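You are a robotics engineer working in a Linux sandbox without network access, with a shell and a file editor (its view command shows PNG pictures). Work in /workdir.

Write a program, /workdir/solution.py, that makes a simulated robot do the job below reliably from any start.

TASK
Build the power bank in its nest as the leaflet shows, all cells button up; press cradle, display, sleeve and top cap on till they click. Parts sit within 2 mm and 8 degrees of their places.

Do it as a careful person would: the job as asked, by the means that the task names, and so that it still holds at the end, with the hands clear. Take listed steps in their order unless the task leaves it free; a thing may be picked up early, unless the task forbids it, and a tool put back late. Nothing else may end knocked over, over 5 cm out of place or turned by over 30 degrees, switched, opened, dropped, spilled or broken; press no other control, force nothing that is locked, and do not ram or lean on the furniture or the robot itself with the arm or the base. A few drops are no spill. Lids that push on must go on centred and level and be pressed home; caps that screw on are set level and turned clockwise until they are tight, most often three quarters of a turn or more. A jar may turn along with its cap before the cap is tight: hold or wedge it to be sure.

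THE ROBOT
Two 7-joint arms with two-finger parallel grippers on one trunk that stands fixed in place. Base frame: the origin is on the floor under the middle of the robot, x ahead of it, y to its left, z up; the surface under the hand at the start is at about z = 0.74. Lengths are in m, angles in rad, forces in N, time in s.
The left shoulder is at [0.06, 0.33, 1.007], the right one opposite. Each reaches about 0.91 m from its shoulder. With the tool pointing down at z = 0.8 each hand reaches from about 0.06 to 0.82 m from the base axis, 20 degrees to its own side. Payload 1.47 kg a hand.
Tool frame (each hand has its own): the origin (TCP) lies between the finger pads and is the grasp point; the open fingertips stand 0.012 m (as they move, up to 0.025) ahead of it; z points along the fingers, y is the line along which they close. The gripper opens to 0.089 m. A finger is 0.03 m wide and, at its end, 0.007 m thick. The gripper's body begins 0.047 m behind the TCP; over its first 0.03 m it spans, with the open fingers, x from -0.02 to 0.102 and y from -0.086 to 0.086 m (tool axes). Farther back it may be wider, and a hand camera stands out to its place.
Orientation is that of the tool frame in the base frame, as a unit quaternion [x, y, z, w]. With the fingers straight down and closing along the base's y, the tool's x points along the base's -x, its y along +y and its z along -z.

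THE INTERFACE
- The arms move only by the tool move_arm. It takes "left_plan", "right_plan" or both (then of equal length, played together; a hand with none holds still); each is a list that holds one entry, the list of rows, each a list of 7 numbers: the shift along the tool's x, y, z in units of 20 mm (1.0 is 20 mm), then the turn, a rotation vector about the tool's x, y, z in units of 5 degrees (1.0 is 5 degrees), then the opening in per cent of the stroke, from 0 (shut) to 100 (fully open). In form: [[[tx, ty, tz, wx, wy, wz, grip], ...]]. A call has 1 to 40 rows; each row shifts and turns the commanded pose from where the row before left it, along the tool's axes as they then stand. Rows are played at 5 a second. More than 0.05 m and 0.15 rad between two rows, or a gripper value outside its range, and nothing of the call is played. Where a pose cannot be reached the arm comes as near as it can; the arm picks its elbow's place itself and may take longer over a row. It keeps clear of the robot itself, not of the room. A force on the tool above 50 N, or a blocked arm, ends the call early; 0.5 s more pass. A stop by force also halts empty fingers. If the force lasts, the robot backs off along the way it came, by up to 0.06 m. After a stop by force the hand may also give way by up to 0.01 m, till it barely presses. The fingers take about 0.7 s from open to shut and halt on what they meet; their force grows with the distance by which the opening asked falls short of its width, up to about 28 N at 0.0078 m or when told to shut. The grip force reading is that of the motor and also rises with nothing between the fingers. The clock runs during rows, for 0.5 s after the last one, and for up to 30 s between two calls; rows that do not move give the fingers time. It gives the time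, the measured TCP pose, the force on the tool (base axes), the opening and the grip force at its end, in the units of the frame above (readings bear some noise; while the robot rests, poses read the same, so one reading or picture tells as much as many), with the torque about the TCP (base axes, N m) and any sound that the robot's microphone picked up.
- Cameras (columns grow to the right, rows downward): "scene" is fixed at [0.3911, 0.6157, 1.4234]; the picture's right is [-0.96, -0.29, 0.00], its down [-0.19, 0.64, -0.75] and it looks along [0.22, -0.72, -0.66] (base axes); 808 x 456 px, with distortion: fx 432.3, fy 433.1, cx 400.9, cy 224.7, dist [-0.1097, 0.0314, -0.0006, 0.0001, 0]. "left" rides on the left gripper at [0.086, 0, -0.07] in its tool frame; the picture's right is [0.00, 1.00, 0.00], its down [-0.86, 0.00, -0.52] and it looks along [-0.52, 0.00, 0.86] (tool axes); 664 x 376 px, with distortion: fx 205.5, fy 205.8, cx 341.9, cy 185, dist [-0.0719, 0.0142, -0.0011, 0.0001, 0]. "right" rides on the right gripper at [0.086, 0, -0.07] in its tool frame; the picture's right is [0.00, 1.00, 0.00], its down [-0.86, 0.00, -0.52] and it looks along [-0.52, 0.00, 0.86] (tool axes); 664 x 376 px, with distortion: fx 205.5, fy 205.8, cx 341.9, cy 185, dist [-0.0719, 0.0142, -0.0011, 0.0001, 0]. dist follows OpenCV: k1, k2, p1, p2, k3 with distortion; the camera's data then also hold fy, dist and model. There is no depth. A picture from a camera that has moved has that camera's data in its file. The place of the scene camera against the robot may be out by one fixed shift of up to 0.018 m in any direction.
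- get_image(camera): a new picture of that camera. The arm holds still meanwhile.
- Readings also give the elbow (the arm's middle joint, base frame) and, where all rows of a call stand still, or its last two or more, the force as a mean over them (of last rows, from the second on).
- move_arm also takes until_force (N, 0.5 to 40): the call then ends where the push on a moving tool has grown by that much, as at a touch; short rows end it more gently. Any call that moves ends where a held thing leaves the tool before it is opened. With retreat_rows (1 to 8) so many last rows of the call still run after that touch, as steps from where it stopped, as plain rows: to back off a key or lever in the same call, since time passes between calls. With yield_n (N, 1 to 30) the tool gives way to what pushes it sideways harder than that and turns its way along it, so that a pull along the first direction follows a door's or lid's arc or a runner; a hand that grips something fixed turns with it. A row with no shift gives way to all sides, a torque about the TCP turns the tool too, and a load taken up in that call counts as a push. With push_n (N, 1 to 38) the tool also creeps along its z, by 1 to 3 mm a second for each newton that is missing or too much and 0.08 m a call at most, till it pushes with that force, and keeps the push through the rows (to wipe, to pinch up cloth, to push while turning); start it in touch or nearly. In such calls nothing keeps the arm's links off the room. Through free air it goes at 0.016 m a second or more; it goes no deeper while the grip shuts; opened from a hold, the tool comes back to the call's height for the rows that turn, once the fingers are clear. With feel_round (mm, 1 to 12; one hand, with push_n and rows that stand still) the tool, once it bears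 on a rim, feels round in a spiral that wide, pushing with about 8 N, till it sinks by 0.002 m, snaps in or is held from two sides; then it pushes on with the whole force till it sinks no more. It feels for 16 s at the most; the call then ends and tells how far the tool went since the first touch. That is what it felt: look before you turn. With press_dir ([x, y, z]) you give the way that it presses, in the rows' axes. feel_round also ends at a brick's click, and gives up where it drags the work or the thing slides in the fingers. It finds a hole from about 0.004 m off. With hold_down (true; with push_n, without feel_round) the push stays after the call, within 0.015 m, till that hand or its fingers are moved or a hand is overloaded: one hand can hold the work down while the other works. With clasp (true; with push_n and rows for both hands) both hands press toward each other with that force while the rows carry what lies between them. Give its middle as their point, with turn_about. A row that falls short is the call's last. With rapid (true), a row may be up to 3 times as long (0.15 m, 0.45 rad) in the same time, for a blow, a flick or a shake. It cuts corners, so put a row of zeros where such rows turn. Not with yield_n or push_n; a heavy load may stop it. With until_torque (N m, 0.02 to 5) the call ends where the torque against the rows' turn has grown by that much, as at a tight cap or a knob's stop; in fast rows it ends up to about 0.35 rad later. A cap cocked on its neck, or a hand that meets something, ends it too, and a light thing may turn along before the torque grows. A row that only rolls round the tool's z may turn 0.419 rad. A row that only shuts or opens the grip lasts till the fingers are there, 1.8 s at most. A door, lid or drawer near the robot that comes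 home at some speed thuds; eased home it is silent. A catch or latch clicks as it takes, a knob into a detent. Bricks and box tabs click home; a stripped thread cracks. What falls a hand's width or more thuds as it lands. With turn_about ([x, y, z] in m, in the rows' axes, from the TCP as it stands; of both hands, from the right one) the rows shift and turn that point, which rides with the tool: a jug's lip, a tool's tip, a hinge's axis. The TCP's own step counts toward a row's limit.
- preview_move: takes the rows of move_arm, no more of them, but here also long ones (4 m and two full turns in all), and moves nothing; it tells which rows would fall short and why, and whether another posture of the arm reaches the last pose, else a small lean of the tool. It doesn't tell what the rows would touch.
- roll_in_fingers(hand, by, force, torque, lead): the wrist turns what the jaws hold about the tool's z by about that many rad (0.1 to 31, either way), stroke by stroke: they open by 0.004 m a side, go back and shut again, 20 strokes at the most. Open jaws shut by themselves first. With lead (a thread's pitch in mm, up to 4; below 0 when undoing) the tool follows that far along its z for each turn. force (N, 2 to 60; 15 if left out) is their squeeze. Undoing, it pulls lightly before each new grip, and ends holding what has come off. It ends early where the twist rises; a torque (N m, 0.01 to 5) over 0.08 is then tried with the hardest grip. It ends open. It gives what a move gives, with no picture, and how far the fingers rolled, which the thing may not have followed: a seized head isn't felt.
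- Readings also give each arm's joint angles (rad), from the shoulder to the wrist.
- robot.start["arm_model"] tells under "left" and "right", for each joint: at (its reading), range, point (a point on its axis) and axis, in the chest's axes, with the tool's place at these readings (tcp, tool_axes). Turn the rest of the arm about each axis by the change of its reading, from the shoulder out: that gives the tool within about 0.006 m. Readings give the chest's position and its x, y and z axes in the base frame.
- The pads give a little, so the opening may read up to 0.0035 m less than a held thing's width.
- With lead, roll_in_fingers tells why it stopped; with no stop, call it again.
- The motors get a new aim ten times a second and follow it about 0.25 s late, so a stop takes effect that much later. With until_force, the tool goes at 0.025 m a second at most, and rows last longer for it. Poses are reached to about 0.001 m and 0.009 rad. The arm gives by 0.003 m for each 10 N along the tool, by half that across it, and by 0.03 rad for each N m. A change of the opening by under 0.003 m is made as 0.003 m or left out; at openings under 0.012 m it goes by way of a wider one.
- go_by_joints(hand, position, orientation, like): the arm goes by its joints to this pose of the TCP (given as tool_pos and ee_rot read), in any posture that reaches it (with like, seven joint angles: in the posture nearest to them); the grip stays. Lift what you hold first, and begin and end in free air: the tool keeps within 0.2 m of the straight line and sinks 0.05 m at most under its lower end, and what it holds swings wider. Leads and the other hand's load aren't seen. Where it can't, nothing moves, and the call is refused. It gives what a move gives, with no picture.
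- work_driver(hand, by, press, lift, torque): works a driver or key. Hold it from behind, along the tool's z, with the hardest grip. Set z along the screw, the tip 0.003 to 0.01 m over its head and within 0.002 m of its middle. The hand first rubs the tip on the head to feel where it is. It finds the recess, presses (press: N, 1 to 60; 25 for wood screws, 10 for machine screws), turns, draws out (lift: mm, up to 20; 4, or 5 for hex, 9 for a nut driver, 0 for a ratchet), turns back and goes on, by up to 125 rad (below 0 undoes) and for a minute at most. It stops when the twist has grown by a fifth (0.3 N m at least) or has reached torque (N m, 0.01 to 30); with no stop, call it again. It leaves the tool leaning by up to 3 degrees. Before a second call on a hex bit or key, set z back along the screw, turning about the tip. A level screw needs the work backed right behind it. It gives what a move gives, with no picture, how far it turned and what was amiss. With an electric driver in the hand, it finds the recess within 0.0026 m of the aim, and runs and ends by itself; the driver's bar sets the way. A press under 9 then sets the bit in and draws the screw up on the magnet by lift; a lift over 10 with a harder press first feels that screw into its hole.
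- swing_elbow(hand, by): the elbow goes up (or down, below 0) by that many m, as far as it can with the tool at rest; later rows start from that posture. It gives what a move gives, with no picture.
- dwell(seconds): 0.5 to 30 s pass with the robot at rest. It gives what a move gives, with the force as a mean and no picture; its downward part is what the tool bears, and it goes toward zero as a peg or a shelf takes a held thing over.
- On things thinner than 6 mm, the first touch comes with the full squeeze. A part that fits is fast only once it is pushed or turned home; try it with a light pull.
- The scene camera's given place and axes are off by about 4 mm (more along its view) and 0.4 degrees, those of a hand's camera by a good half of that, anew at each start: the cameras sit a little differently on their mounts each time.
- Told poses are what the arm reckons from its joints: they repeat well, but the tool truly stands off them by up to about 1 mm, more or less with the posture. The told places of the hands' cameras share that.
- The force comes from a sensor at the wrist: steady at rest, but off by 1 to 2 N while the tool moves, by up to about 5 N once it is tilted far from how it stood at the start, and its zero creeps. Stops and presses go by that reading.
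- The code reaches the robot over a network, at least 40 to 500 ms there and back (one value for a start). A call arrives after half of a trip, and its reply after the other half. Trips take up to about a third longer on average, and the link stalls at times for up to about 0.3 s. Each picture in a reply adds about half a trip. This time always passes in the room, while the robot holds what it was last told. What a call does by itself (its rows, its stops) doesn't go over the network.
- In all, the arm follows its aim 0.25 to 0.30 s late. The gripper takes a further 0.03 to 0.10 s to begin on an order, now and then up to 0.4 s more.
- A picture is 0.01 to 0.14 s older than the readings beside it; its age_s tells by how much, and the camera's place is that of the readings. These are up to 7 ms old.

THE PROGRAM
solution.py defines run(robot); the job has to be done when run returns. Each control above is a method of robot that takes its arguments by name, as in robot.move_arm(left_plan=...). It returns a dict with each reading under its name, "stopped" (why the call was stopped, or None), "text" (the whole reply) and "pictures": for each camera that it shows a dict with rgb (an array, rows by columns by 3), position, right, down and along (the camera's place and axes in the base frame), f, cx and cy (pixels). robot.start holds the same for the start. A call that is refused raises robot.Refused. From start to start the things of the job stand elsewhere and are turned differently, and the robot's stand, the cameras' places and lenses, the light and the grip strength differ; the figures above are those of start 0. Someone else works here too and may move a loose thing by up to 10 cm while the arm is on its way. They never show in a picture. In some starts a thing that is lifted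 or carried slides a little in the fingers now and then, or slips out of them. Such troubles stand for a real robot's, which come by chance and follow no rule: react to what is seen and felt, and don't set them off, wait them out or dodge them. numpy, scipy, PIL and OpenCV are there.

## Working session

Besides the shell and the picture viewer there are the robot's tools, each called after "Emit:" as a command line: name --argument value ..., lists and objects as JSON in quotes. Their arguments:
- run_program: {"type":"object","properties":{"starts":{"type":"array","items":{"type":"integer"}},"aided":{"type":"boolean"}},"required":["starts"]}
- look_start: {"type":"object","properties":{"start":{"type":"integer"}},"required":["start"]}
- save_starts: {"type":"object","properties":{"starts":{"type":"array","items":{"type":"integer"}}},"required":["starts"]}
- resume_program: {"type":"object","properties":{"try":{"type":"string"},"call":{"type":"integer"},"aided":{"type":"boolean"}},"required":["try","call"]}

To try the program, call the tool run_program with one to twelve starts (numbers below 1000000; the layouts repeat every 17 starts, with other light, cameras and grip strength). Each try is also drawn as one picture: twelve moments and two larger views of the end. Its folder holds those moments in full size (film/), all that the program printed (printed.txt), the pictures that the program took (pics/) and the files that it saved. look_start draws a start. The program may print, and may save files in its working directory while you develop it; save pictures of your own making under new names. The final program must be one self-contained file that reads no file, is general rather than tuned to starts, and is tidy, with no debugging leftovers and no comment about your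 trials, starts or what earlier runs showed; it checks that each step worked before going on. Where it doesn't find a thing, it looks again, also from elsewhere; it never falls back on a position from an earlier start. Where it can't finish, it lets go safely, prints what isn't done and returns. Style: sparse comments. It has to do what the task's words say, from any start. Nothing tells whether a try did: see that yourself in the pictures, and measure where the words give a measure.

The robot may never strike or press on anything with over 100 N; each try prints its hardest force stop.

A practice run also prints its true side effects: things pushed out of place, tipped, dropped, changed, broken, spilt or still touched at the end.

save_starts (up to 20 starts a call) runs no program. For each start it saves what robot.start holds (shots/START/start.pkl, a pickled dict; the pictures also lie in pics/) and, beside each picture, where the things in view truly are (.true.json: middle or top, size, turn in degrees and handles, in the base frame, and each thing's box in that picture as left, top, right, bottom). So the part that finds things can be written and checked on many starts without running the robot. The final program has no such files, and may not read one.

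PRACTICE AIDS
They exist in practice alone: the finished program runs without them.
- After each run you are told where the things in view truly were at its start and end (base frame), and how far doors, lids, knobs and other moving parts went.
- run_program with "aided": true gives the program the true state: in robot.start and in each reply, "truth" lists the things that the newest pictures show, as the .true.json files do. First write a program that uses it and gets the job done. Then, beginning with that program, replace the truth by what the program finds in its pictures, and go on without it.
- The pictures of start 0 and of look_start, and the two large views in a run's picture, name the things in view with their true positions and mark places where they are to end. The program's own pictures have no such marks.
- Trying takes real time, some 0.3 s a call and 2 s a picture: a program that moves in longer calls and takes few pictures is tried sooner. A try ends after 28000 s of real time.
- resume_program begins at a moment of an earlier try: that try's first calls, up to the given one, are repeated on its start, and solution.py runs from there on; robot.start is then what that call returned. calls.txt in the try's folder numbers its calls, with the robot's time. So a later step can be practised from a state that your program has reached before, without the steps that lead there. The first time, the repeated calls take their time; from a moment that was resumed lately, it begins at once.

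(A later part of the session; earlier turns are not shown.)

```bash
cd /workdir; ls; ls dev; wc -l src/*.py; cat /tmp/h.py
```

```text
dev
pics
runs
shots
solution.py
src
start0
__pycache__
an1.py
an2.py
an3.py
an4.py
an5.py
arm0.py
base0.py
bench0.pkl
bench1.pkl
bench10.pkl
bench11.pkl
bench12.pkl
bench13.pkl
bench14.pkl
bench15.pkl
bench16.pkl
bench2.pkl
bench3.pkl
bench4.pkl
bench5.pkl
bench6.pkl
bench7.pkl
bench8.pkl
bench9.pkl
cal1.py
cal2.py
cal3.py
cal4.py
calls.py
cases.py
clean.py
clean_v8.py
clicks.py
col1.py
compl.py
cont.py
det.py
det2.py
det3.py
exp1.py
exp10.py
exp11.py
exp12.py
exp13.py
exp2.py
exp3.py
exp4.py
exp5.py
exp6.py
exp7.py
exp8.py
exp9.py
fall.py
fall0
fall2.py
fall3.py
first.py
flake.py
geo.py
hdr.py
inh.py
ins.py
lag.py
last.sh
leaf.py
lg.sh
lib.py
lying_button.pkl
max10.py
max2.py
max4.py
max7.py
mk.sh
mosaic.py
nov.py
obs.py
param_parts.py
param_parts2.py
plan1.py
plan2.py
plan3.py
real.py
rec.py
resight.py
show.py
sliplist.py
slips.py
src_v1
src_v10
src_v11
src_v2
src_v3
src_v4
src_v5
src_v6
src_v7
src_v8
src_v9
st.py
steps.sh
sub.py
top.py
tr.py
trk.py
truth.py
tune2.py
verify.py
why.py
   101 src/a_core.py
    85 src/b_mesh.py
   162 src/c_parts.py
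   249 src/d_vision.py
   198 src/e_arm.py
   480 src/f_find.py
   317 src/g_plan.py
   685 src/h_build.py
  2277 total
import sys; sys.path.insert(0,'/workdir/dev')
from st import *
for c in (828,855):
    B=state(53,123,c); t,=B.loose(BUTTON); print(desc(t), t.T[:3,2].round(2), len(B.bench.failed))
    for o in B.bench.things:
        if o not in B.stack: print('   ',desc(o))
    step=STEPS[15]; goals = [B.seat(step) @ spin('z', yaw) for yaw in range(0, 360, 45)]
    P=Planner(B.bench,B.arms,t); places=P.free_places(np.eye(4)); print(len(places),[ (p[:2,3]/MM).round() for p in places[::12]])
    d=P.lay(places); print('lay',[(x.arm.hand,round(x.cost,1),x.hold[:3,3]/MM) for x in d])
    if d: print('then',cost_of(Planner(B.bench,B.arms,t,d[0].goal).best(goals,0)))
    R=P.ranked(t.T,places[0]); print(len(R))
    for h,w,cst in R[:400:40]: print('  ',(h[:3,3]/MM).round(1),h[:3,2].round(2),round(cst,1),P.squeeze(h,w),[round(P.strain(a,t.T,h),1) for a in B.arms])
```

```bash
cd /workdir; cat src/g_plan.py
```

```text
# ---------------------------------------------------------------- choosing grasps

PITCHES = (0, 10, 20, 30, 45, 60, 90, 120, 135, 150, 180)
HEADINGS = np.array([(1, 0), (2, 1), (1, 1), (1, 2), (0, 1), (-1, 2), (-1, 1), (-2, 1)])
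STANDOFF = shift(-0.04, 0, -0.09)
SIDES, ENDS, ALL_ROUND = np.eye(4), spin('z', 90), [spin('z', yaw) for yaw in range(0, 180, 15)]

# Where the jaws may close along y (mm): frame, half length, lowest and highest z, width, depth of a good bite, cost.
# The fingertips must reach past the edges of thin parts, hence the lowest z under these.
PINCHES = {
    PLATE: [(SIDES, 39, -1.8, 1, 38.4, 2.8, 0), (ENDS, 19, -1.8, 1, 79, 2.8, 3)],
    CRADLE: [(SIDES, 41, 0, 28, 42.3, 12, 0), (ENDS, 21, 0, 28, 83, 12, 4)],
    CELL: [(frame, 0, 0, 64.2, 18.4, 12, 0) for frame in ALL_ROUND]
          + [(frame @ shift(z=0.0326) @ spin('x', 90), 3, -3, 3, 65.3, 6, 12) for frame in (SIDES, ENDS)],
    SPACER: [(SIDES, 41, 0, 10.4, 42.3, 8, 0), (ENDS, 20, 0, 10.4, 83, 8, 4)],
    BAR: [(SIDES, 7, 1, 7.6, 2.1, 4.8, 0), (ENDS, 5, -2, 1.2, 78.3, 3.2, 15)],
    BOARD: [(SIDES, 38, -4, 1.7, 36.8, 5.7, 0), (shift(-0.026), 7, 4, 11.8, 22.7, 7, 9)],
    DISPLAY: [(SIDES, 12, 0, 9.5, 14, 6, 0), (ENDS, 7, 0, 9.5, 24, 6, 0.2)],
    BUTTON: [(frame, 0, 0, 10, 8.7, 6.5, 0) for frame in ALL_ROUND],
    SLEEVE: [(SIDES, 43, 0, 82, 46.8, 20, 0), (shift(z=0.041) @ spin('x', 90), 43, -23, 23, 82, 15, 4)]
            + [(shift(x) @ ENDS, 22, 0, 82, 1.8, 9, 30) for x in (-0.0429, 0.0429)],
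    CAP: [(SIDES, 43, 4, 13, 46.8, 7, 0)],
}


@functools.cache
def holds(kind):
    """Ways to hold a kind: tool poses in its frame, jaw widths, and costs that favour a deep, central bite."""
    found = []
    for frame, half, low, high, width, depth, price in PINCHES[kind]:
        x, level = (a.ravel() for a in np.meshgrid(np.arange(-half, half + 0.1), np.arange(high, low - 0.2, -0.1)))
        wanted = ((np.abs(x) < 14.5) & (level > high - depth)).sum()
        for pitch in {wrap(sign * p) for p in PITCHES for sign in (-1, 1)}:
            turn, z = downward((0, 0, 0), 0, pitch), high - level if kind in STANDS and low < 0 and abs(pitch) > 90 else level
            across, along = x * turn[0, 0] + z * turn[2, 0], x * turn[0, 2] + z * turn[2, 2]
            for middle in high * turn[2, 0] + np.arange(-100, 101, 1 if kind.small and pitch % 90 == 45 else 4):
                under = np.flatnonzero(np.abs(across - middle) < (14.5 if half else 12.5))
                under = under[np.argsort(along[under])]
                for bite in (1, 0.7, 0.45):
                    touched = under[:int(bite * wanted)]
                    if len(touched) == int(bite * wanted):
                        cost = (price + 8 * (1 - bite) ** 2 + (x[touched].mean() / 12) ** 2
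                                + ((across[touched].mean() - middle) / 12) ** 2)
                        tip = max(along[touched[-1]], along[touched[0]] + 2.7)
                        tool = frame @ turn @ shift(middle * MM, 0, tip * MM - tip_ahead(width * MM))
                        found += [(tool @ flip, width * MM, cost) for flip in (np.eye(4), np.diag([-1, -1, 1, 1]))]
    return [np.array(column) for column in zip(*found)]


@functools.cache
def gripper_boxes(opening):
    """Lowest and highest corners of boxes round the gripper, in the tool's frame."""
    y, tip = opening / 2 / MM, tip_ahead(opening) / MM
    jaw = [(14.5, y, y + 7, -38, 0), (16, y, y + 7, -38, -1.5), (8, y + 7, y + 14.2, -48, -7.8),
           (16, y + 2, y + 19, -55, -38), (16, y + 2, y + 31, -75, -43), (16, 13, y + 42, -80, -52)]
    boxes = [((-x, min(s * y0, s * y1), tip + z0), (x, max(s * y0, s * y1), tip + z1))
             for x, y0, y1, z0, z1 in jaw for s in (-1, 1)]
    boxes += [((-22, -50, -77), (22, 50, -47)), ((-62, -50, -290), (68, 50, -75)), ((68, -22, -110), (118, 22, -58))]
    return np.array(boxes) * MM


def gripper_corners(tool, opening):
    return apply(tool, gripper_boxes(opening)[:, list(itertools.product((0, 1), repeat=3)), range(3)].reshape(-1, 3))


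def clearance(tool, opening, points):
    boxes = gripper_boxes(opening)
    points = apply(inv(tool), points)
    points = points[((points > boxes.min((0, 1)) - 0.02) & (points < boxes.max((0, 1)) + 0.02)).all(1)][:, None]
    outside = np.maximum(boxes[:, 0] - points, points - boxes[:, 1]).clip(0)
    return np.sqrt(np.einsum('ijk,ijk->ij', outside, outside).min(initial=0.02 ** 2))


def apart(*grasps):
    """How near the grippers come to each other when they share a thing, at the most."""
    a, b = (grasp.hold[:3, :3].T for grasp in grasps)
    axes = np.r_[a, b, np.cross(a[:, None], b).reshape(-1, 3)]
    axes /= np.linalg.norm(axes, axis=1, keepdims=True) + 1e-6
    a, b = (np.r_[gripper_corners(grasp.hold, grasp.width), gripper_corners(grasp.hold, grasp.opening)]
            .reshape(-1, 8, 3) @ axes.T for grasp in grasps)
    return np.maximum(a.min(1)[:, None] - b.max(1), b.min(1) - a.max(1)[:, None]).max(2).min()


def backed_off(tool, opening, kind, T):
    """The tool drawn back along its fingers until they are over the thing at T."""
    tips = gripper_corners(tool, opening)[:32, 2].min()
    return tool @ shift(z=(apply(T, kind.shape.corners)[:, 2].max() + 0.007 - tips) / tool[2, 2])


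def still_suits(grasp, before, now):
    change = offsets(inv(before @ grasp.hold) @ now @ grasp.hold)
    return norm(change[:3]) < 6 and norm(change[3:]) < 10


def wrist_cost(joints):
    return 0.5 * (joints[6] / 2) ** 4 + 0.1 * joints[6] ** 2


def cost_of(grasps):
    return sum(grasp.cost for grasp in grasps) if grasps else np.inf


Grasp = collections.namedtuple('Grasp', 'cost arm hold width opening goal')


class Planner:
    """Chooses how to take a thing that lies at T."""

    def __init__(self, bench, arms, thing, T=None):
        self.bench, self.arms, self.thing, self.kind = bench, arms, thing, thing.kind
        self.T, self.ceiling, self.strains = thing.T if T is None else T, bench.ceiling(thing), {}
        others = [other for other in bench.things + [bench.leaflet] if other is not thing]
        others += [stand for stand in bench.stands if norm((stand.T - self.T)[:3, 3]) > 4 * MM]
        self.points = dots_of(others)

    def over_ground(self, tool, opening):
        corners = gripper_corners(tool, opening)
        corners = np.linspace(corners, corners[np.arange(len(corners)) ^ 4], 7).reshape(-1, 3)
        return (corners[:, 2] - self.bench.ground(corners[:, :2], margin=0.012)).min()

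    def crowding(self, T, hold, opening, least):
        """Cost of the gripper's way to the thing at T; infinite if it comes nearer to anything than `least`."""
        tool = T @ hold
        floor, away = self.over_ground(tool, opening), backed_off(tool, opening, self.kind, T)
        if floor < 0.4 * MM or not self.bench.has_room_for(away) or clearance(hold, opening, dots(self.kind)) < 1.2 * MM:
            return np.inf
        points, room = self.points[np.abs(self.points - tool[:3, 3] + 0.08 * tool[:3, 2]).max(1) < 0.22], np.inf
        for stage in (tool, (tool + away) / 2, away, raised(away, 0.025)):
            room = min(room, clearance(stage, opening, points))
            if room < least:
                return np.inf
        return 4 * ramp(room, 6 * least, 0) ** 2 + 2 * ramp(floor, 3 * MM, 0) ** 2

    def strain(self, arm, T, hold):
        """Cost of the arm's posture at a hold, and high enough over it to carry the thing."""
        tool = T @ hold
        key = arm, *np.round(tool[:3] * (20, 20, 20, 100)).flat
        if key not in self.strains:
            rise = self.ceiling - apply(T, self.kind.shape.corners)[:, 2].min()
            across = -arm.side * (tool[1, 3] - 0.15 * tool[1, 2])
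            joints = arm.chain.solve(raised(tool, max(rise, 0) + 0.015)) if across < 0.17 else None
            failed = sum(norm(offsets(inv(other) @ tool)) < 25 for other in self.bench.failed)
            self.strains[key] = np.inf if joints is None or arm.chain.solve(tool) is None else (
                wrist_cost(joints) + 0.3 * joints[4] ** 2 + ramp(across, -0.15, 0.15) + failed ** 3)
        return self.strains[key]

    def ranked(self, *places):
        """The holds that lean little at all these places, each with its width and cost, the cheapest first."""
        poses, widths, costs = holds(self.kind)
        for place in places:
            lean = np.degrees(np.arccos(np.clip(-poses[:, :3, 2] @ place[2, :3], -1, 1)))
            costs = np.where((lean < 62) & (np.abs(poses[:, :3, 1] @ place[2, :3]) < 0.7),
                             costs + (lean / (22 if place is self.T else 18)) ** 2 + 5 * (lean > 52), np.inf)
        return [(poses[i], widths[i], costs[i]) for i in np.argsort(costs) if costs[i] < np.inf]

    def squeeze(self, hold, width):
        """Cost of getting the open jaws round the thing where it lies, and their opening."""
        if self.over_ground(self.T @ hold, width) < -MM:
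            return np.inf, STROKE
        openings = min(width + 0.011, STROKE), min(width + 0.005, STROKE)
        return min((self.crowding(self.T, hold, opening, 1.5 * MM) + 0.7 * i, opening) for i, opening in enumerate(openings))

    def best(self, goals, drop=0.0):
        """A cheap grasp that brings the thing to one of the goals, which all have the same side up."""
        best = Grasp(np.inf, *[None] * 5)
        for tried, (hold, width, cost) in enumerate(self.ranked(self.T, goals[0]) if goals else ()):
            if cost + 0.7 + tried / 400 >= best.cost:
                break
            if cost + 0.3 + min(self.strain(arm, self.T, hold) for arm in self.arms) >= best.cost:
                continue
            squeeze, opening = self.squeeze(hold, width)
            for arm, goal in itertools.product(self.arms, goals):
                total = cost + squeeze + self.strain(arm, self.T, hold)
                total += self.strain(arm, goal, hold) if total < best.cost else 0
                total += self.crowding(raised(goal, drop), hold, width + 0.004, 0.4 * MM) if total < best.cost else 0
                if total < best.cost:
                    best = Grasp(total, arm, hold, width, opening, goal)
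        return [best] if best.arm else []

    def lay(self, places):
        """A grasp that lays the thing down. A small one may have to be let go a little over its place, since the
        fingers' corners stand out beyond it."""
        return self.best(places) or self.best(places * int(self.kind.small), 0.02)

    def takings(self):
        """Grasps of the thing where it is, whatever becomes of it."""
        for arm in self.arms:
            if arm.load is self.thing:
                return [Grasp(0, arm, inv(arm.held), arm.width, min(arm.width + 0.006, STROKE), None)]
        found = []
        for hold, width, cost in self.ranked(self.T):
            if len(found) < 250 and min(self.strain(arm, self.T, hold) for arm in self.arms) < np.inf:
                squeeze, opening = self.squeeze(hold, width)
                grasps = [Grasp(cost + squeeze + self.strain(arm, self.T, hold), arm, hold, width, opening, None)
                          for arm in self.arms]
                found += [grasp for grasp in grasps if grasp.cost < np.inf]
        return sorted(found, key=lambda grasp: grasp.cost)

    def meeting(self, first, second):
        """Cost and pose of the thing in the air where both hands can hold it."""
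        key = first.arm, *np.round(np.r_[first.hold[:3, :3], second.hold[:3, :3]], 2).flat
        if key not in self.strains:
            line = unit(first.hold[:3, 2] - second.hold[:3, 2]) * second.arm.side
            turn = pose(R=Rotation.align_vectors([(0, 1, 0)], [line])[0].as_matrix())
            options = []
            for roll in range(0, 360, 30):
                T = shift(0.43, 0, self.ceiling) @ spin('y', roll) @ turn @ pose(-self.kind.shape.middle)
                rise = 0.03 + self.ceiling - min(gripper_corners(T @ g.hold, g.opening)[:, 2].min() for g in (first, second))
                T, cost = raised(T, rise), 10 * rise
                for grasp, back in itertools.product((first, second), (np.eye(4), STANDOFF)):
                    joints = grasp.arm.chain.solve(T @ grasp.hold @ back) if cost < np.inf else None
                    cost += np.inf if joints is None else wrist_cost(joints) / 2 + 3 * max((T @ grasp.hold)[2, 2], 0)
                options.append((cost, T))
            self.strains[key] = min(options, key=lambda option: option[0])
        return self.strains[key]

    def relay(self, goals, drop=0.0):
        """Two grasps that bring the thing to one of the goals by passing it from hand to hand."""
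        firsts, best, limit = self.takings(), [], np.inf
        for hold, width, cost in self.ranked(goals[0])[:200] if firsts and goals else ():
            cost += 2 * min(cost, 3)
            for arm in self.arms if cost + firsts[0].cost + 2 < limit else ():
                extra, i = min((self.strain(arm, goal, hold)
                                + self.crowding(raised(goal, drop), hold, width + 0.004, 0.4 * MM), i)
                               for i, goal in enumerate(goals))
                second = Grasp(cost + extra, arm, hold, width, min(width + 0.011, STROKE), goals[i])
                for first in firsts:
                    facing = -first.hold[:3, 2] @ hold[:3, 2]
                    total = first.cost + second.cost + 2 * (1 - facing)
                    if first.arm is arm or facing < -0.1 or total + 1 >= limit or (room := apart(first, second)) < MM:
                        continue
                    strain, meeting = self.meeting(first, second)
                    total += strain + 5 * ramp(room, 6 * MM, 0) ** 2
                    if total < limit:
                        best, limit = [first._replace(cost=total - second.cost, goal=meeting), second], total
        return best

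    def shuffle(self):
        """A grasp that at least brings the thing to an open place: upright, or else with its top outward."""
        now = self.T[2, :3]
        sides = [*np.eye(3)[:2], *-np.eye(3)[:2]] if self.kind.period else [unit(now * (1, 1, 0) + 1e-9)]
        best, limit = [], np.inf
        for up in (UP, *sides, -UP):
            size = self.kind.size
            steady = np.abs(up) @ size < 4 * size.min() or abs(up[2]) == 1
            if steady and up @ now > -0.6 and 40 * (1 - up[2]) < limit:
                places = self.free_places(pose(R=Rotation.align_vectors([UP], [up])[0].as_matrix()))
                grasps = self.lay([T for T in places if abs(T[2, 2]) + T[1, 2] * np.sign(T[1, 3]) > 0.9])
                if cost_of(grasps) + 40 * (1 - up[2]) < limit:
                    best, limit = grasps, cost_of(grasps) + 40 * (1 - up[2])
        return best

    def slide_way(self):
        """Ends of the straight legs on which the plate can be slid lengthwise, round other things, till it stands
        out over the mat's near edge."""
        area, pitch = AREA[::2, ::2], 2 * GRID
        spots = np.round((self.points[:, :2] - area[0, 0]) / pitch).astype(int).clip(0, np.array(area.shape[1::-1]) - 1)
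        heights = np.zeros(area.shape[:2])
        np.maximum.at(heights, (spots[:, 1], spots[:, 0]), self.points[:, 2] - self.bench.table - MAT)
        near = (np.arange(-26, 27) + 1j * np.arange(-26, 27)[:, None]) * pitch

        def hits(heading, *boxes):
            local = near / complex(*unit(heading))
            return sum(cv2.filter2D(1.0 * (heights > z), -1, 1.0 * (abs(local.real) < x) * (abs(local.imag) < y))
                       for x, y, z in np.multiply(boxes, MM))

        off = self.bench.ground(area, margin=-3 * MM) == self.bench.table
        tolls = np.array([1 + 200 * off + hits(heading, (46, 24, 1), (80, 22, 33), (80, 70, 70)) for heading in HEADINGS])
        goals, costs = ~off & (area[..., 0] < self.bench.mat[0, 0] + 3 * MM + pitch), np.full(tolls.shape, 1e6)
        costs[0, goals] = (10 * tolls[0] + hits((1, 0), (55, 45, 1), (70, 70, 30)))[goals]
        for _ in range(120):
            slid = [[norm(step) * toll + np.roll(cost, -side * step, (1, 0)) for step, toll, cost in zip(HEADINGS, tolls, costs)]
                    for side in (-1, 1)]
            options = np.array([costs, *slid, *(6 * tolls + np.roll(costs, -side, 0) for side in (-1, 1))])
            costs = options.min(0)
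        yaws, way = np.degrees(np.arctan2(*HEADINGS.T[::-1])), {}
        k, spot = np.abs(wrap(yaws - yaw_of(self.T), 180)).argmin(), np.round((self.T[:2, 3] - area[0, 0]) / pitch).astype(int)
        turns = 0
        for _ in range(120):
            option = 1 + options[1:, k, spot[1], spot[0]].argmin()
            if options[option, k, spot[1], spot[0]] > costs[k, spot[1], spot[0]] + 1e-3:
                break
            if option > 2:
                k, turns = (k + 2 * option - 7) % len(HEADINGS), turns + 1
            else:
                spot += (2 * option - 3) * HEADINGS[k]
                way[turns] = shift(*area[spot[1], spot[0]]) @ spin('z', yaws[k])
        way[turns] = shift(*area[spot[1], spot[0]]) @ spin('z', yaws[k])
        return list(way.values())

    def free_places(self, rest):
        """Poses on bare parts of the mat that are easy to reach, with the given side up."""
        size = np.abs(rest[:3, :3]) @ self.kind.size
        if not self.kind.period and abs(rest[2, 2]) < 0.1:
            size[2] = self.kind.size[0]
        radius = norm(size[:2]) / 2
        spots = np.array(list(itertools.product(*(np.arange(a + radius + 0.005, b - radius, 0.01)
                                                  for a, b in self.bench.mat.T))))
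        room = cKDTree(self.points[:, :2]).query(spots)[0] - radius
        worth = np.minimum(room, 0.04) - 0.1 * np.linalg.norm(spots - (0.52, self.T[1, 3] / 2), axis=1)
        worth[(room < 0.004) | (spots[:, 0] > 0.69)] = -np.inf
        if abs(self.T[1, 3]) > 0.15 or len(self.arms) == 1:
            worth[spots[:, 1] * (self.arms[0].side if len(self.arms) == 1 else np.sign(self.T[1, 3])) < -0.1] = -np.inf
        places = []
        while len(places) < 48 and worth.max() > -np.inf:
            spot = spots[worth.argmax()]
            worth[np.linalg.norm(spots - spot, axis=1) < 0.06] = -np.inf
            middle = shift(*spot, self.bench.table + MAT + size[2] / 2)
            places += [middle @ spin('z', yaw) @ rest @ pose(-self.kind.shape.middle) for yaw in range(0, 360, 30)]
        return places

    def free_stands(self):
        others = [other for other in self.bench.all(self.kind) if other is not self.thing]
        return [stand.T @ spin('z', yaw) for stand in self.bench.stands for yaw in (0, 180)
                if stand.kind is STANDS.get(self.kind) and all(norm(t.middle - stand.middle) > 0.015 for t in others)]
```

```bash
cd /workdir; cat dev/st.py; python3 /tmp/h.py 2>&1 | tail -60; diff dev/src_v10/g_plan.py src/g_plan.py | head -60
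```

```text
import sys; sys.path.insert(0,'/workdir/dev')
from slips import *
class A:
    def __init__(s,h): s.hand=h; s.side=1 if h=='left' else -1; s.chain=Chain(pickle.load(open('/workdir/shots/0/start.pkl','rb')),h); s.load=None
arms=[A('left'),A('right')]
def state(n,s,i):
    d=pickle.load(open(rundir(n,s)+'/state%d.pkl'%i,'rb')); b=Bench.__new__(Bench); b.failed=[]; vars(b).update(d['bench']); b.leaflet=Thing(LEAFLET,b.leaflet)
    def thing(x):
        t=Thing(KN[x['kind']],x['T']); vars(t).update(dict(x,kind=t.kind)); return t
    b.things,b.decoys=[thing(x) for x in b.things],[thing(x) for x in b.decoys]
    b.at_first=[thing(x) for x in getattr(b,'at_first',[])]
    b.stands=[Thing(STANDS[KN[x[0]]],x[1]) for x in b.stands if isinstance(x,tuple)]
    B=Builder.__new__(Builder); B.arms,B.bench,B.stack,B.parked=arms,b,[b.things[k] for k in d['stack']],set(); B.nest,=b.all(NEST); B.handled=None
    for a,x in zip(arms,d['arms']): vars(a).update({k:v for k,v in x.items() if k!='chain'})
    return B
def desc(t): return '%s %s yaw %.0f tilt %.0f'%(t.kind.name,(t.middle/MM).round(1),yaw_of(t.T),tilt_of(t.T))
@functools.cache
def allshots(n,s):
    d=rundir(n,s); L=read(d); fs=sorted(glob.glob(d+'/pics/*.png'),key=lambda f:int(os.path.basename(f).split('_')[0]))
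    k=sum(1 for x in L if x[1]=='get_image'); fs=fs[len(fs)-k:]; out=[]; last=L[0][3]
    for c,name,kw,r in L:
        if name!='get_image': last=r
        else:
            h=kw['camera']; p=dict(r['pictures'][h],file=fs[len(out)]); out.append((c,h,p,toolof(last,h),dict(last,truth=r.get('truth',[]))))
    return out
@functools.cache
def mounts(n,s):
    M={}
    for l in open(rundir(n,s)+'/quiet.txt'):
        if 'calibrate' in l: M[l.split()[3]]=twist(np.array(l[l.index('[')+1:l.index(']')].split(),float)*UNITS)@CAMERA
    return M
def load(n,s,x):
    x[2]['rgb']=cv2.imread(x[2]['file'])[:,:,::-1]; p=rawpic(x,mounts(n,s)[x[1]]); del x[2]['rgb']; p.call,p.truth,p.file=x[0],x[4]['truth'],x[2]['file']; return p
def picat(n,s,c): return load(n,s,next(x for x in allshots(n,s) if x[0]==c))
def surveys(n,s):
    """lists of the calls of the first-round surveys"""
    c=[x[0] for x in allshots(n,s) if any(norm((x[3][0,3]-a,abs(x[3][1,3])-b))<.012 for a,b,_ in OUTLOOKS[0]) and x[3][2,3]>.91]
    return [c[i:i+8] for i in range(0,len(c)-7,8)]
def truthof(ps):
    out=[]
    for p in ps:
        out+=[t for t in p.truth if not any(u['name']==t['name'] and norm(np.subtract(u['centre'],t['centre']))<.008 for u in out)]
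    return out
button [683.3 -94.5 750.6] yaw 19 tilt 90 [-0.94 -0.33 -0.  ] 1
    nest [620.1 -85.3 752.5] yaw -90 tilt 0
    rack [ 722.7 -247.6  756.3] yaw 90 tilt 0
    sleeve [ 539.8 -195.3  769.5] yaw 115 tilt 90
    top cap [ 436.1 -129.   746.8] yaw -121 tilt 0
    button [683.3 -94.5 750.6] yaw 19 tilt 90
48 [array([523., -51.]), array([613.,  29.]), array([ 523., -111.]), array([603.,  89.])]
lay []
1074
   [-15.7   0.   22.9] [ 0.71  0.   -0.71] 10.4 (inf, 0.0888) [np.float64(1.6), inf]
   [-14.5   3.9  23.6] [ 0.68 -0.18 -0.71] 10.8 (inf, 0.0888) [np.float64(1.5), inf]
   [-19.3  -5.2  18.6] [ 0.68  0.18 -0.71] 11.0 (inf, 0.0888) [np.float64(2.0), np.float64(1.1)]
   [-20.6   5.5  17.2] [ 0.68 -0.18 -0.71] 11.2 (inf, 0.0888) [np.float64(1.5), inf]
   [-22.3   6.   13.3] [ 0.68 -0.18 -0.71] 11.5 (inf, 0.0888) [np.float64(1.5), inf]
   [-13.4   3.6  26.7] [ 0.68 -0.18 -0.71] 11.6 (inf, 0.0888) [np.float64(1.9), inf]
   [-10.7  -2.9  29.5] [ 0.68  0.18 -0.71] 11.9 (inf, 0.0888) [np.float64(1.4), inf]
   [-23.3   6.2  15.7] [ 0.68 -0.18 -0.71] 12.3 (inf, 0.0888) [np.float64(1.9), inf]
   [-11.4   0.   29.9] [ 0.71  0.   -0.71] 13.2 (inf, 0.0888) [np.float64(1.6), inf]
   [-18.5  -5.   22.1] [ 0.68  0.18 -0.71] 13.3 (inf, 0.0888) [np.float64(2.0), inf]
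button [ 523.6 -110.4  750.6] yaw -27 tilt 90 [-0. -1.  0.] 1
    nest [620.1 -85.3 752.5] yaw -90 tilt 0
    rack [ 722.7 -247.6  756.3] yaw 90 tilt 0
    sleeve [ 539.8 -195.3  769.5] yaw 115 tilt 90
    top cap [ 436.1 -129.   746.8] yaw -121 tilt 0
    button [ 523.6 -110.4  750.6] yaw -27 tilt 90
48 [array([523., -51.]), array([ 523., -111.]), array([613.,  29.]), array([603.,  89.])]
lay []
1074
   [-15.7   0.   22.9] [ 0.71  0.   -0.71] 10.4 (inf, 0.0888) [inf, np.float64(1.4)]
   [-14.5  -3.9  23.6] [ 0.68  0.18 -0.71] 10.8 (inf, 0.0888) [inf, inf]
   [-19.3   5.2  18.6] [ 0.68 -0.18 -0.71] 11.0 (inf, 0.0888) [inf, np.float64(0.5)]
   [-20.6  -5.5  17.2] [ 0.68  0.18 -0.71] 11.2 (inf, 0.0888) [inf, np.float64(0.5)]
   [-22.3  -6.   13.3] [ 0.68  0.18 -0.71] 11.5 (inf, 0.0888) [inf, np.float64(2.1)]
   [-13.4  -3.6  26.7] [ 0.68  0.18 -0.71] 11.6 (inf, 0.0888) [inf, np.float64(0.5)]
   [-10.7   2.9  29.5] [ 0.68 -0.18 -0.71] 11.9 (inf, 0.0888) [inf, np.float64(0.5)]
   [-23.3  -6.2  15.7] [ 0.68  0.18 -0.71] 12.3 (inf, 0.0888) [inf, np.float64(2.1)]
   [-11.4   0.   29.9] [ 0.71  0.   -0.71] 13.2 (inf, 0.0888) [inf, np.float64(1.4)]
   [-18.5   5.   22.1] [ 0.68 -0.18 -0.71] 13.3 (inf, 0.0888) [inf, np.float64(0.5)]
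5a6
> HEADINGS = np.array([(1, 0), (2, 1), (1, 1), (1, 2), (0, 1), (-1, 2), (-1, 1), (-2, 1)])
9a11
> # The fingertips must reach past the edges of thin parts, hence the lowest z under these.
31,32c33,34
<         x, z = (a.ravel() for a in np.meshgrid(np.arange(-half, half + 0.1), np.arange(high, low - 0.2, -0.1)))
<         wanted = ((np.abs(x) < 14.5) & (z > high - depth)).sum()
---
>         x, level = (a.ravel() for a in np.meshgrid(np.arange(-half, half + 0.1), np.arange(high, low - 0.2, -0.1)))
>         wanted = ((np.abs(x) < 14.5) & (level > high - depth)).sum()
34c36
<             turn = downward((0, 0, 0), 0, pitch)
---
>             turn, z = downward((0, 0, 0), 0, pitch), high - level if kind in STANDS and low < 0 and abs(pitch) > 90 else level
115a118,122
>     def over_ground(self, tool, opening):
>         corners = gripper_corners(tool, opening)
>         corners = np.linspace(corners, corners[np.arange(len(corners)) ^ 4], 7).reshape(-1, 3)
>         return (corners[:, 2] - self.bench.ground(corners[:, :2], margin=0.012)).min()
> 
119,120c126
<         corners, away = gripper_corners(tool, opening), backed_off(tool, opening, self.kind, T)
<         floor = (corners[:, 2] - self.bench.ground(corners[:, :2], margin=0.012)).min()
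---
>         floor, away = self.over_ground(tool, opening), backed_off(tool, opening, self.kind, T)
153a160,161
>         if self.over_ground(self.T @ hold, width) < -MM:
>             return np.inf, STROKE
245a254,291
> 
>     def slide_way(self):
>         """Ends of the straight legs on which the plate can be slid lengthwise, round other things, till it stands
>         out over the mat's near edge."""
>         area, pitch = AREA[::2, ::2], 2 * GRID
>         spots = np.round((self.points[:, :2] - area[0, 0]) / pitch).astype(int).clip(0, np.array(area.shape[1::-1]) - 1)
>         heights = np.zeros(area.shape[:2])
>         np.maximum.at(heights, (spots[:, 1], spots[:, 0]), self.points[:, 2] - self.bench.table - MAT)
>         near = (np.arange(-26, 27) + 1j * np.arange(-26, 27)[:, None]) * pitch
> 
>         def hits(heading, *boxes):
>             local = near / complex(*unit(heading))
>             return sum(cv2.filter2D(1.0 * (heights > z), -1, 1.0 * (abs(local.real) < x) * (abs(local.imag) < y))
>                        for x, y, z in np.multiply(boxes, MM))
> 
>         off = self.bench.ground(area, margin=-3 * MM) == self.bench.table
>         tolls = np.array([1 + 200 * off + hits(heading, (46, 24, 1), (80, 22, 33), (80, 70, 70)) for heading in HEADINGS])
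>         goals, costs = ~off & (area[..., 0] < self.bench.mat[0, 0] + 3 * MM + pitch), np.full(tolls.shape, 1e6)
>         costs[0, goals] = (10 * tolls[0] + hits((1, 0), (55, 45, 1), (70, 70, 30)))[goals]
>         for _ in range(120):
>             slid = [[norm(step) * toll + np.roll(cost, -side * step, (1, 0)) for step, toll, cost in zip(HEADINGS, tolls, costs)]
>                     for side in (-1, 1)]
>             options = np.array([costs, *slid, *(6 * tolls + np.roll(costs, -side, 0) for side in (-1, 1))])
>             costs = options.min(0)
>         yaws, way = np.degrees(np.arctan2(*HEADINGS.T[::-1])), {}
>         k, spot = np.abs(wrap(yaws - yaw_of(self.T), 180)).argmin(), np.round((self.T[:2, 3] - area[0, 0]) / pitch).astype(int)
>         turns = 0
>         for _ in range(120):
>             option = 1 + options[1:, k, spot[1], spot[0]].argmin()
>             if options[option, k, spot[1], spot[0]] > costs[k, spot[1], spot[0]] + 1e-3:
>                 break
```

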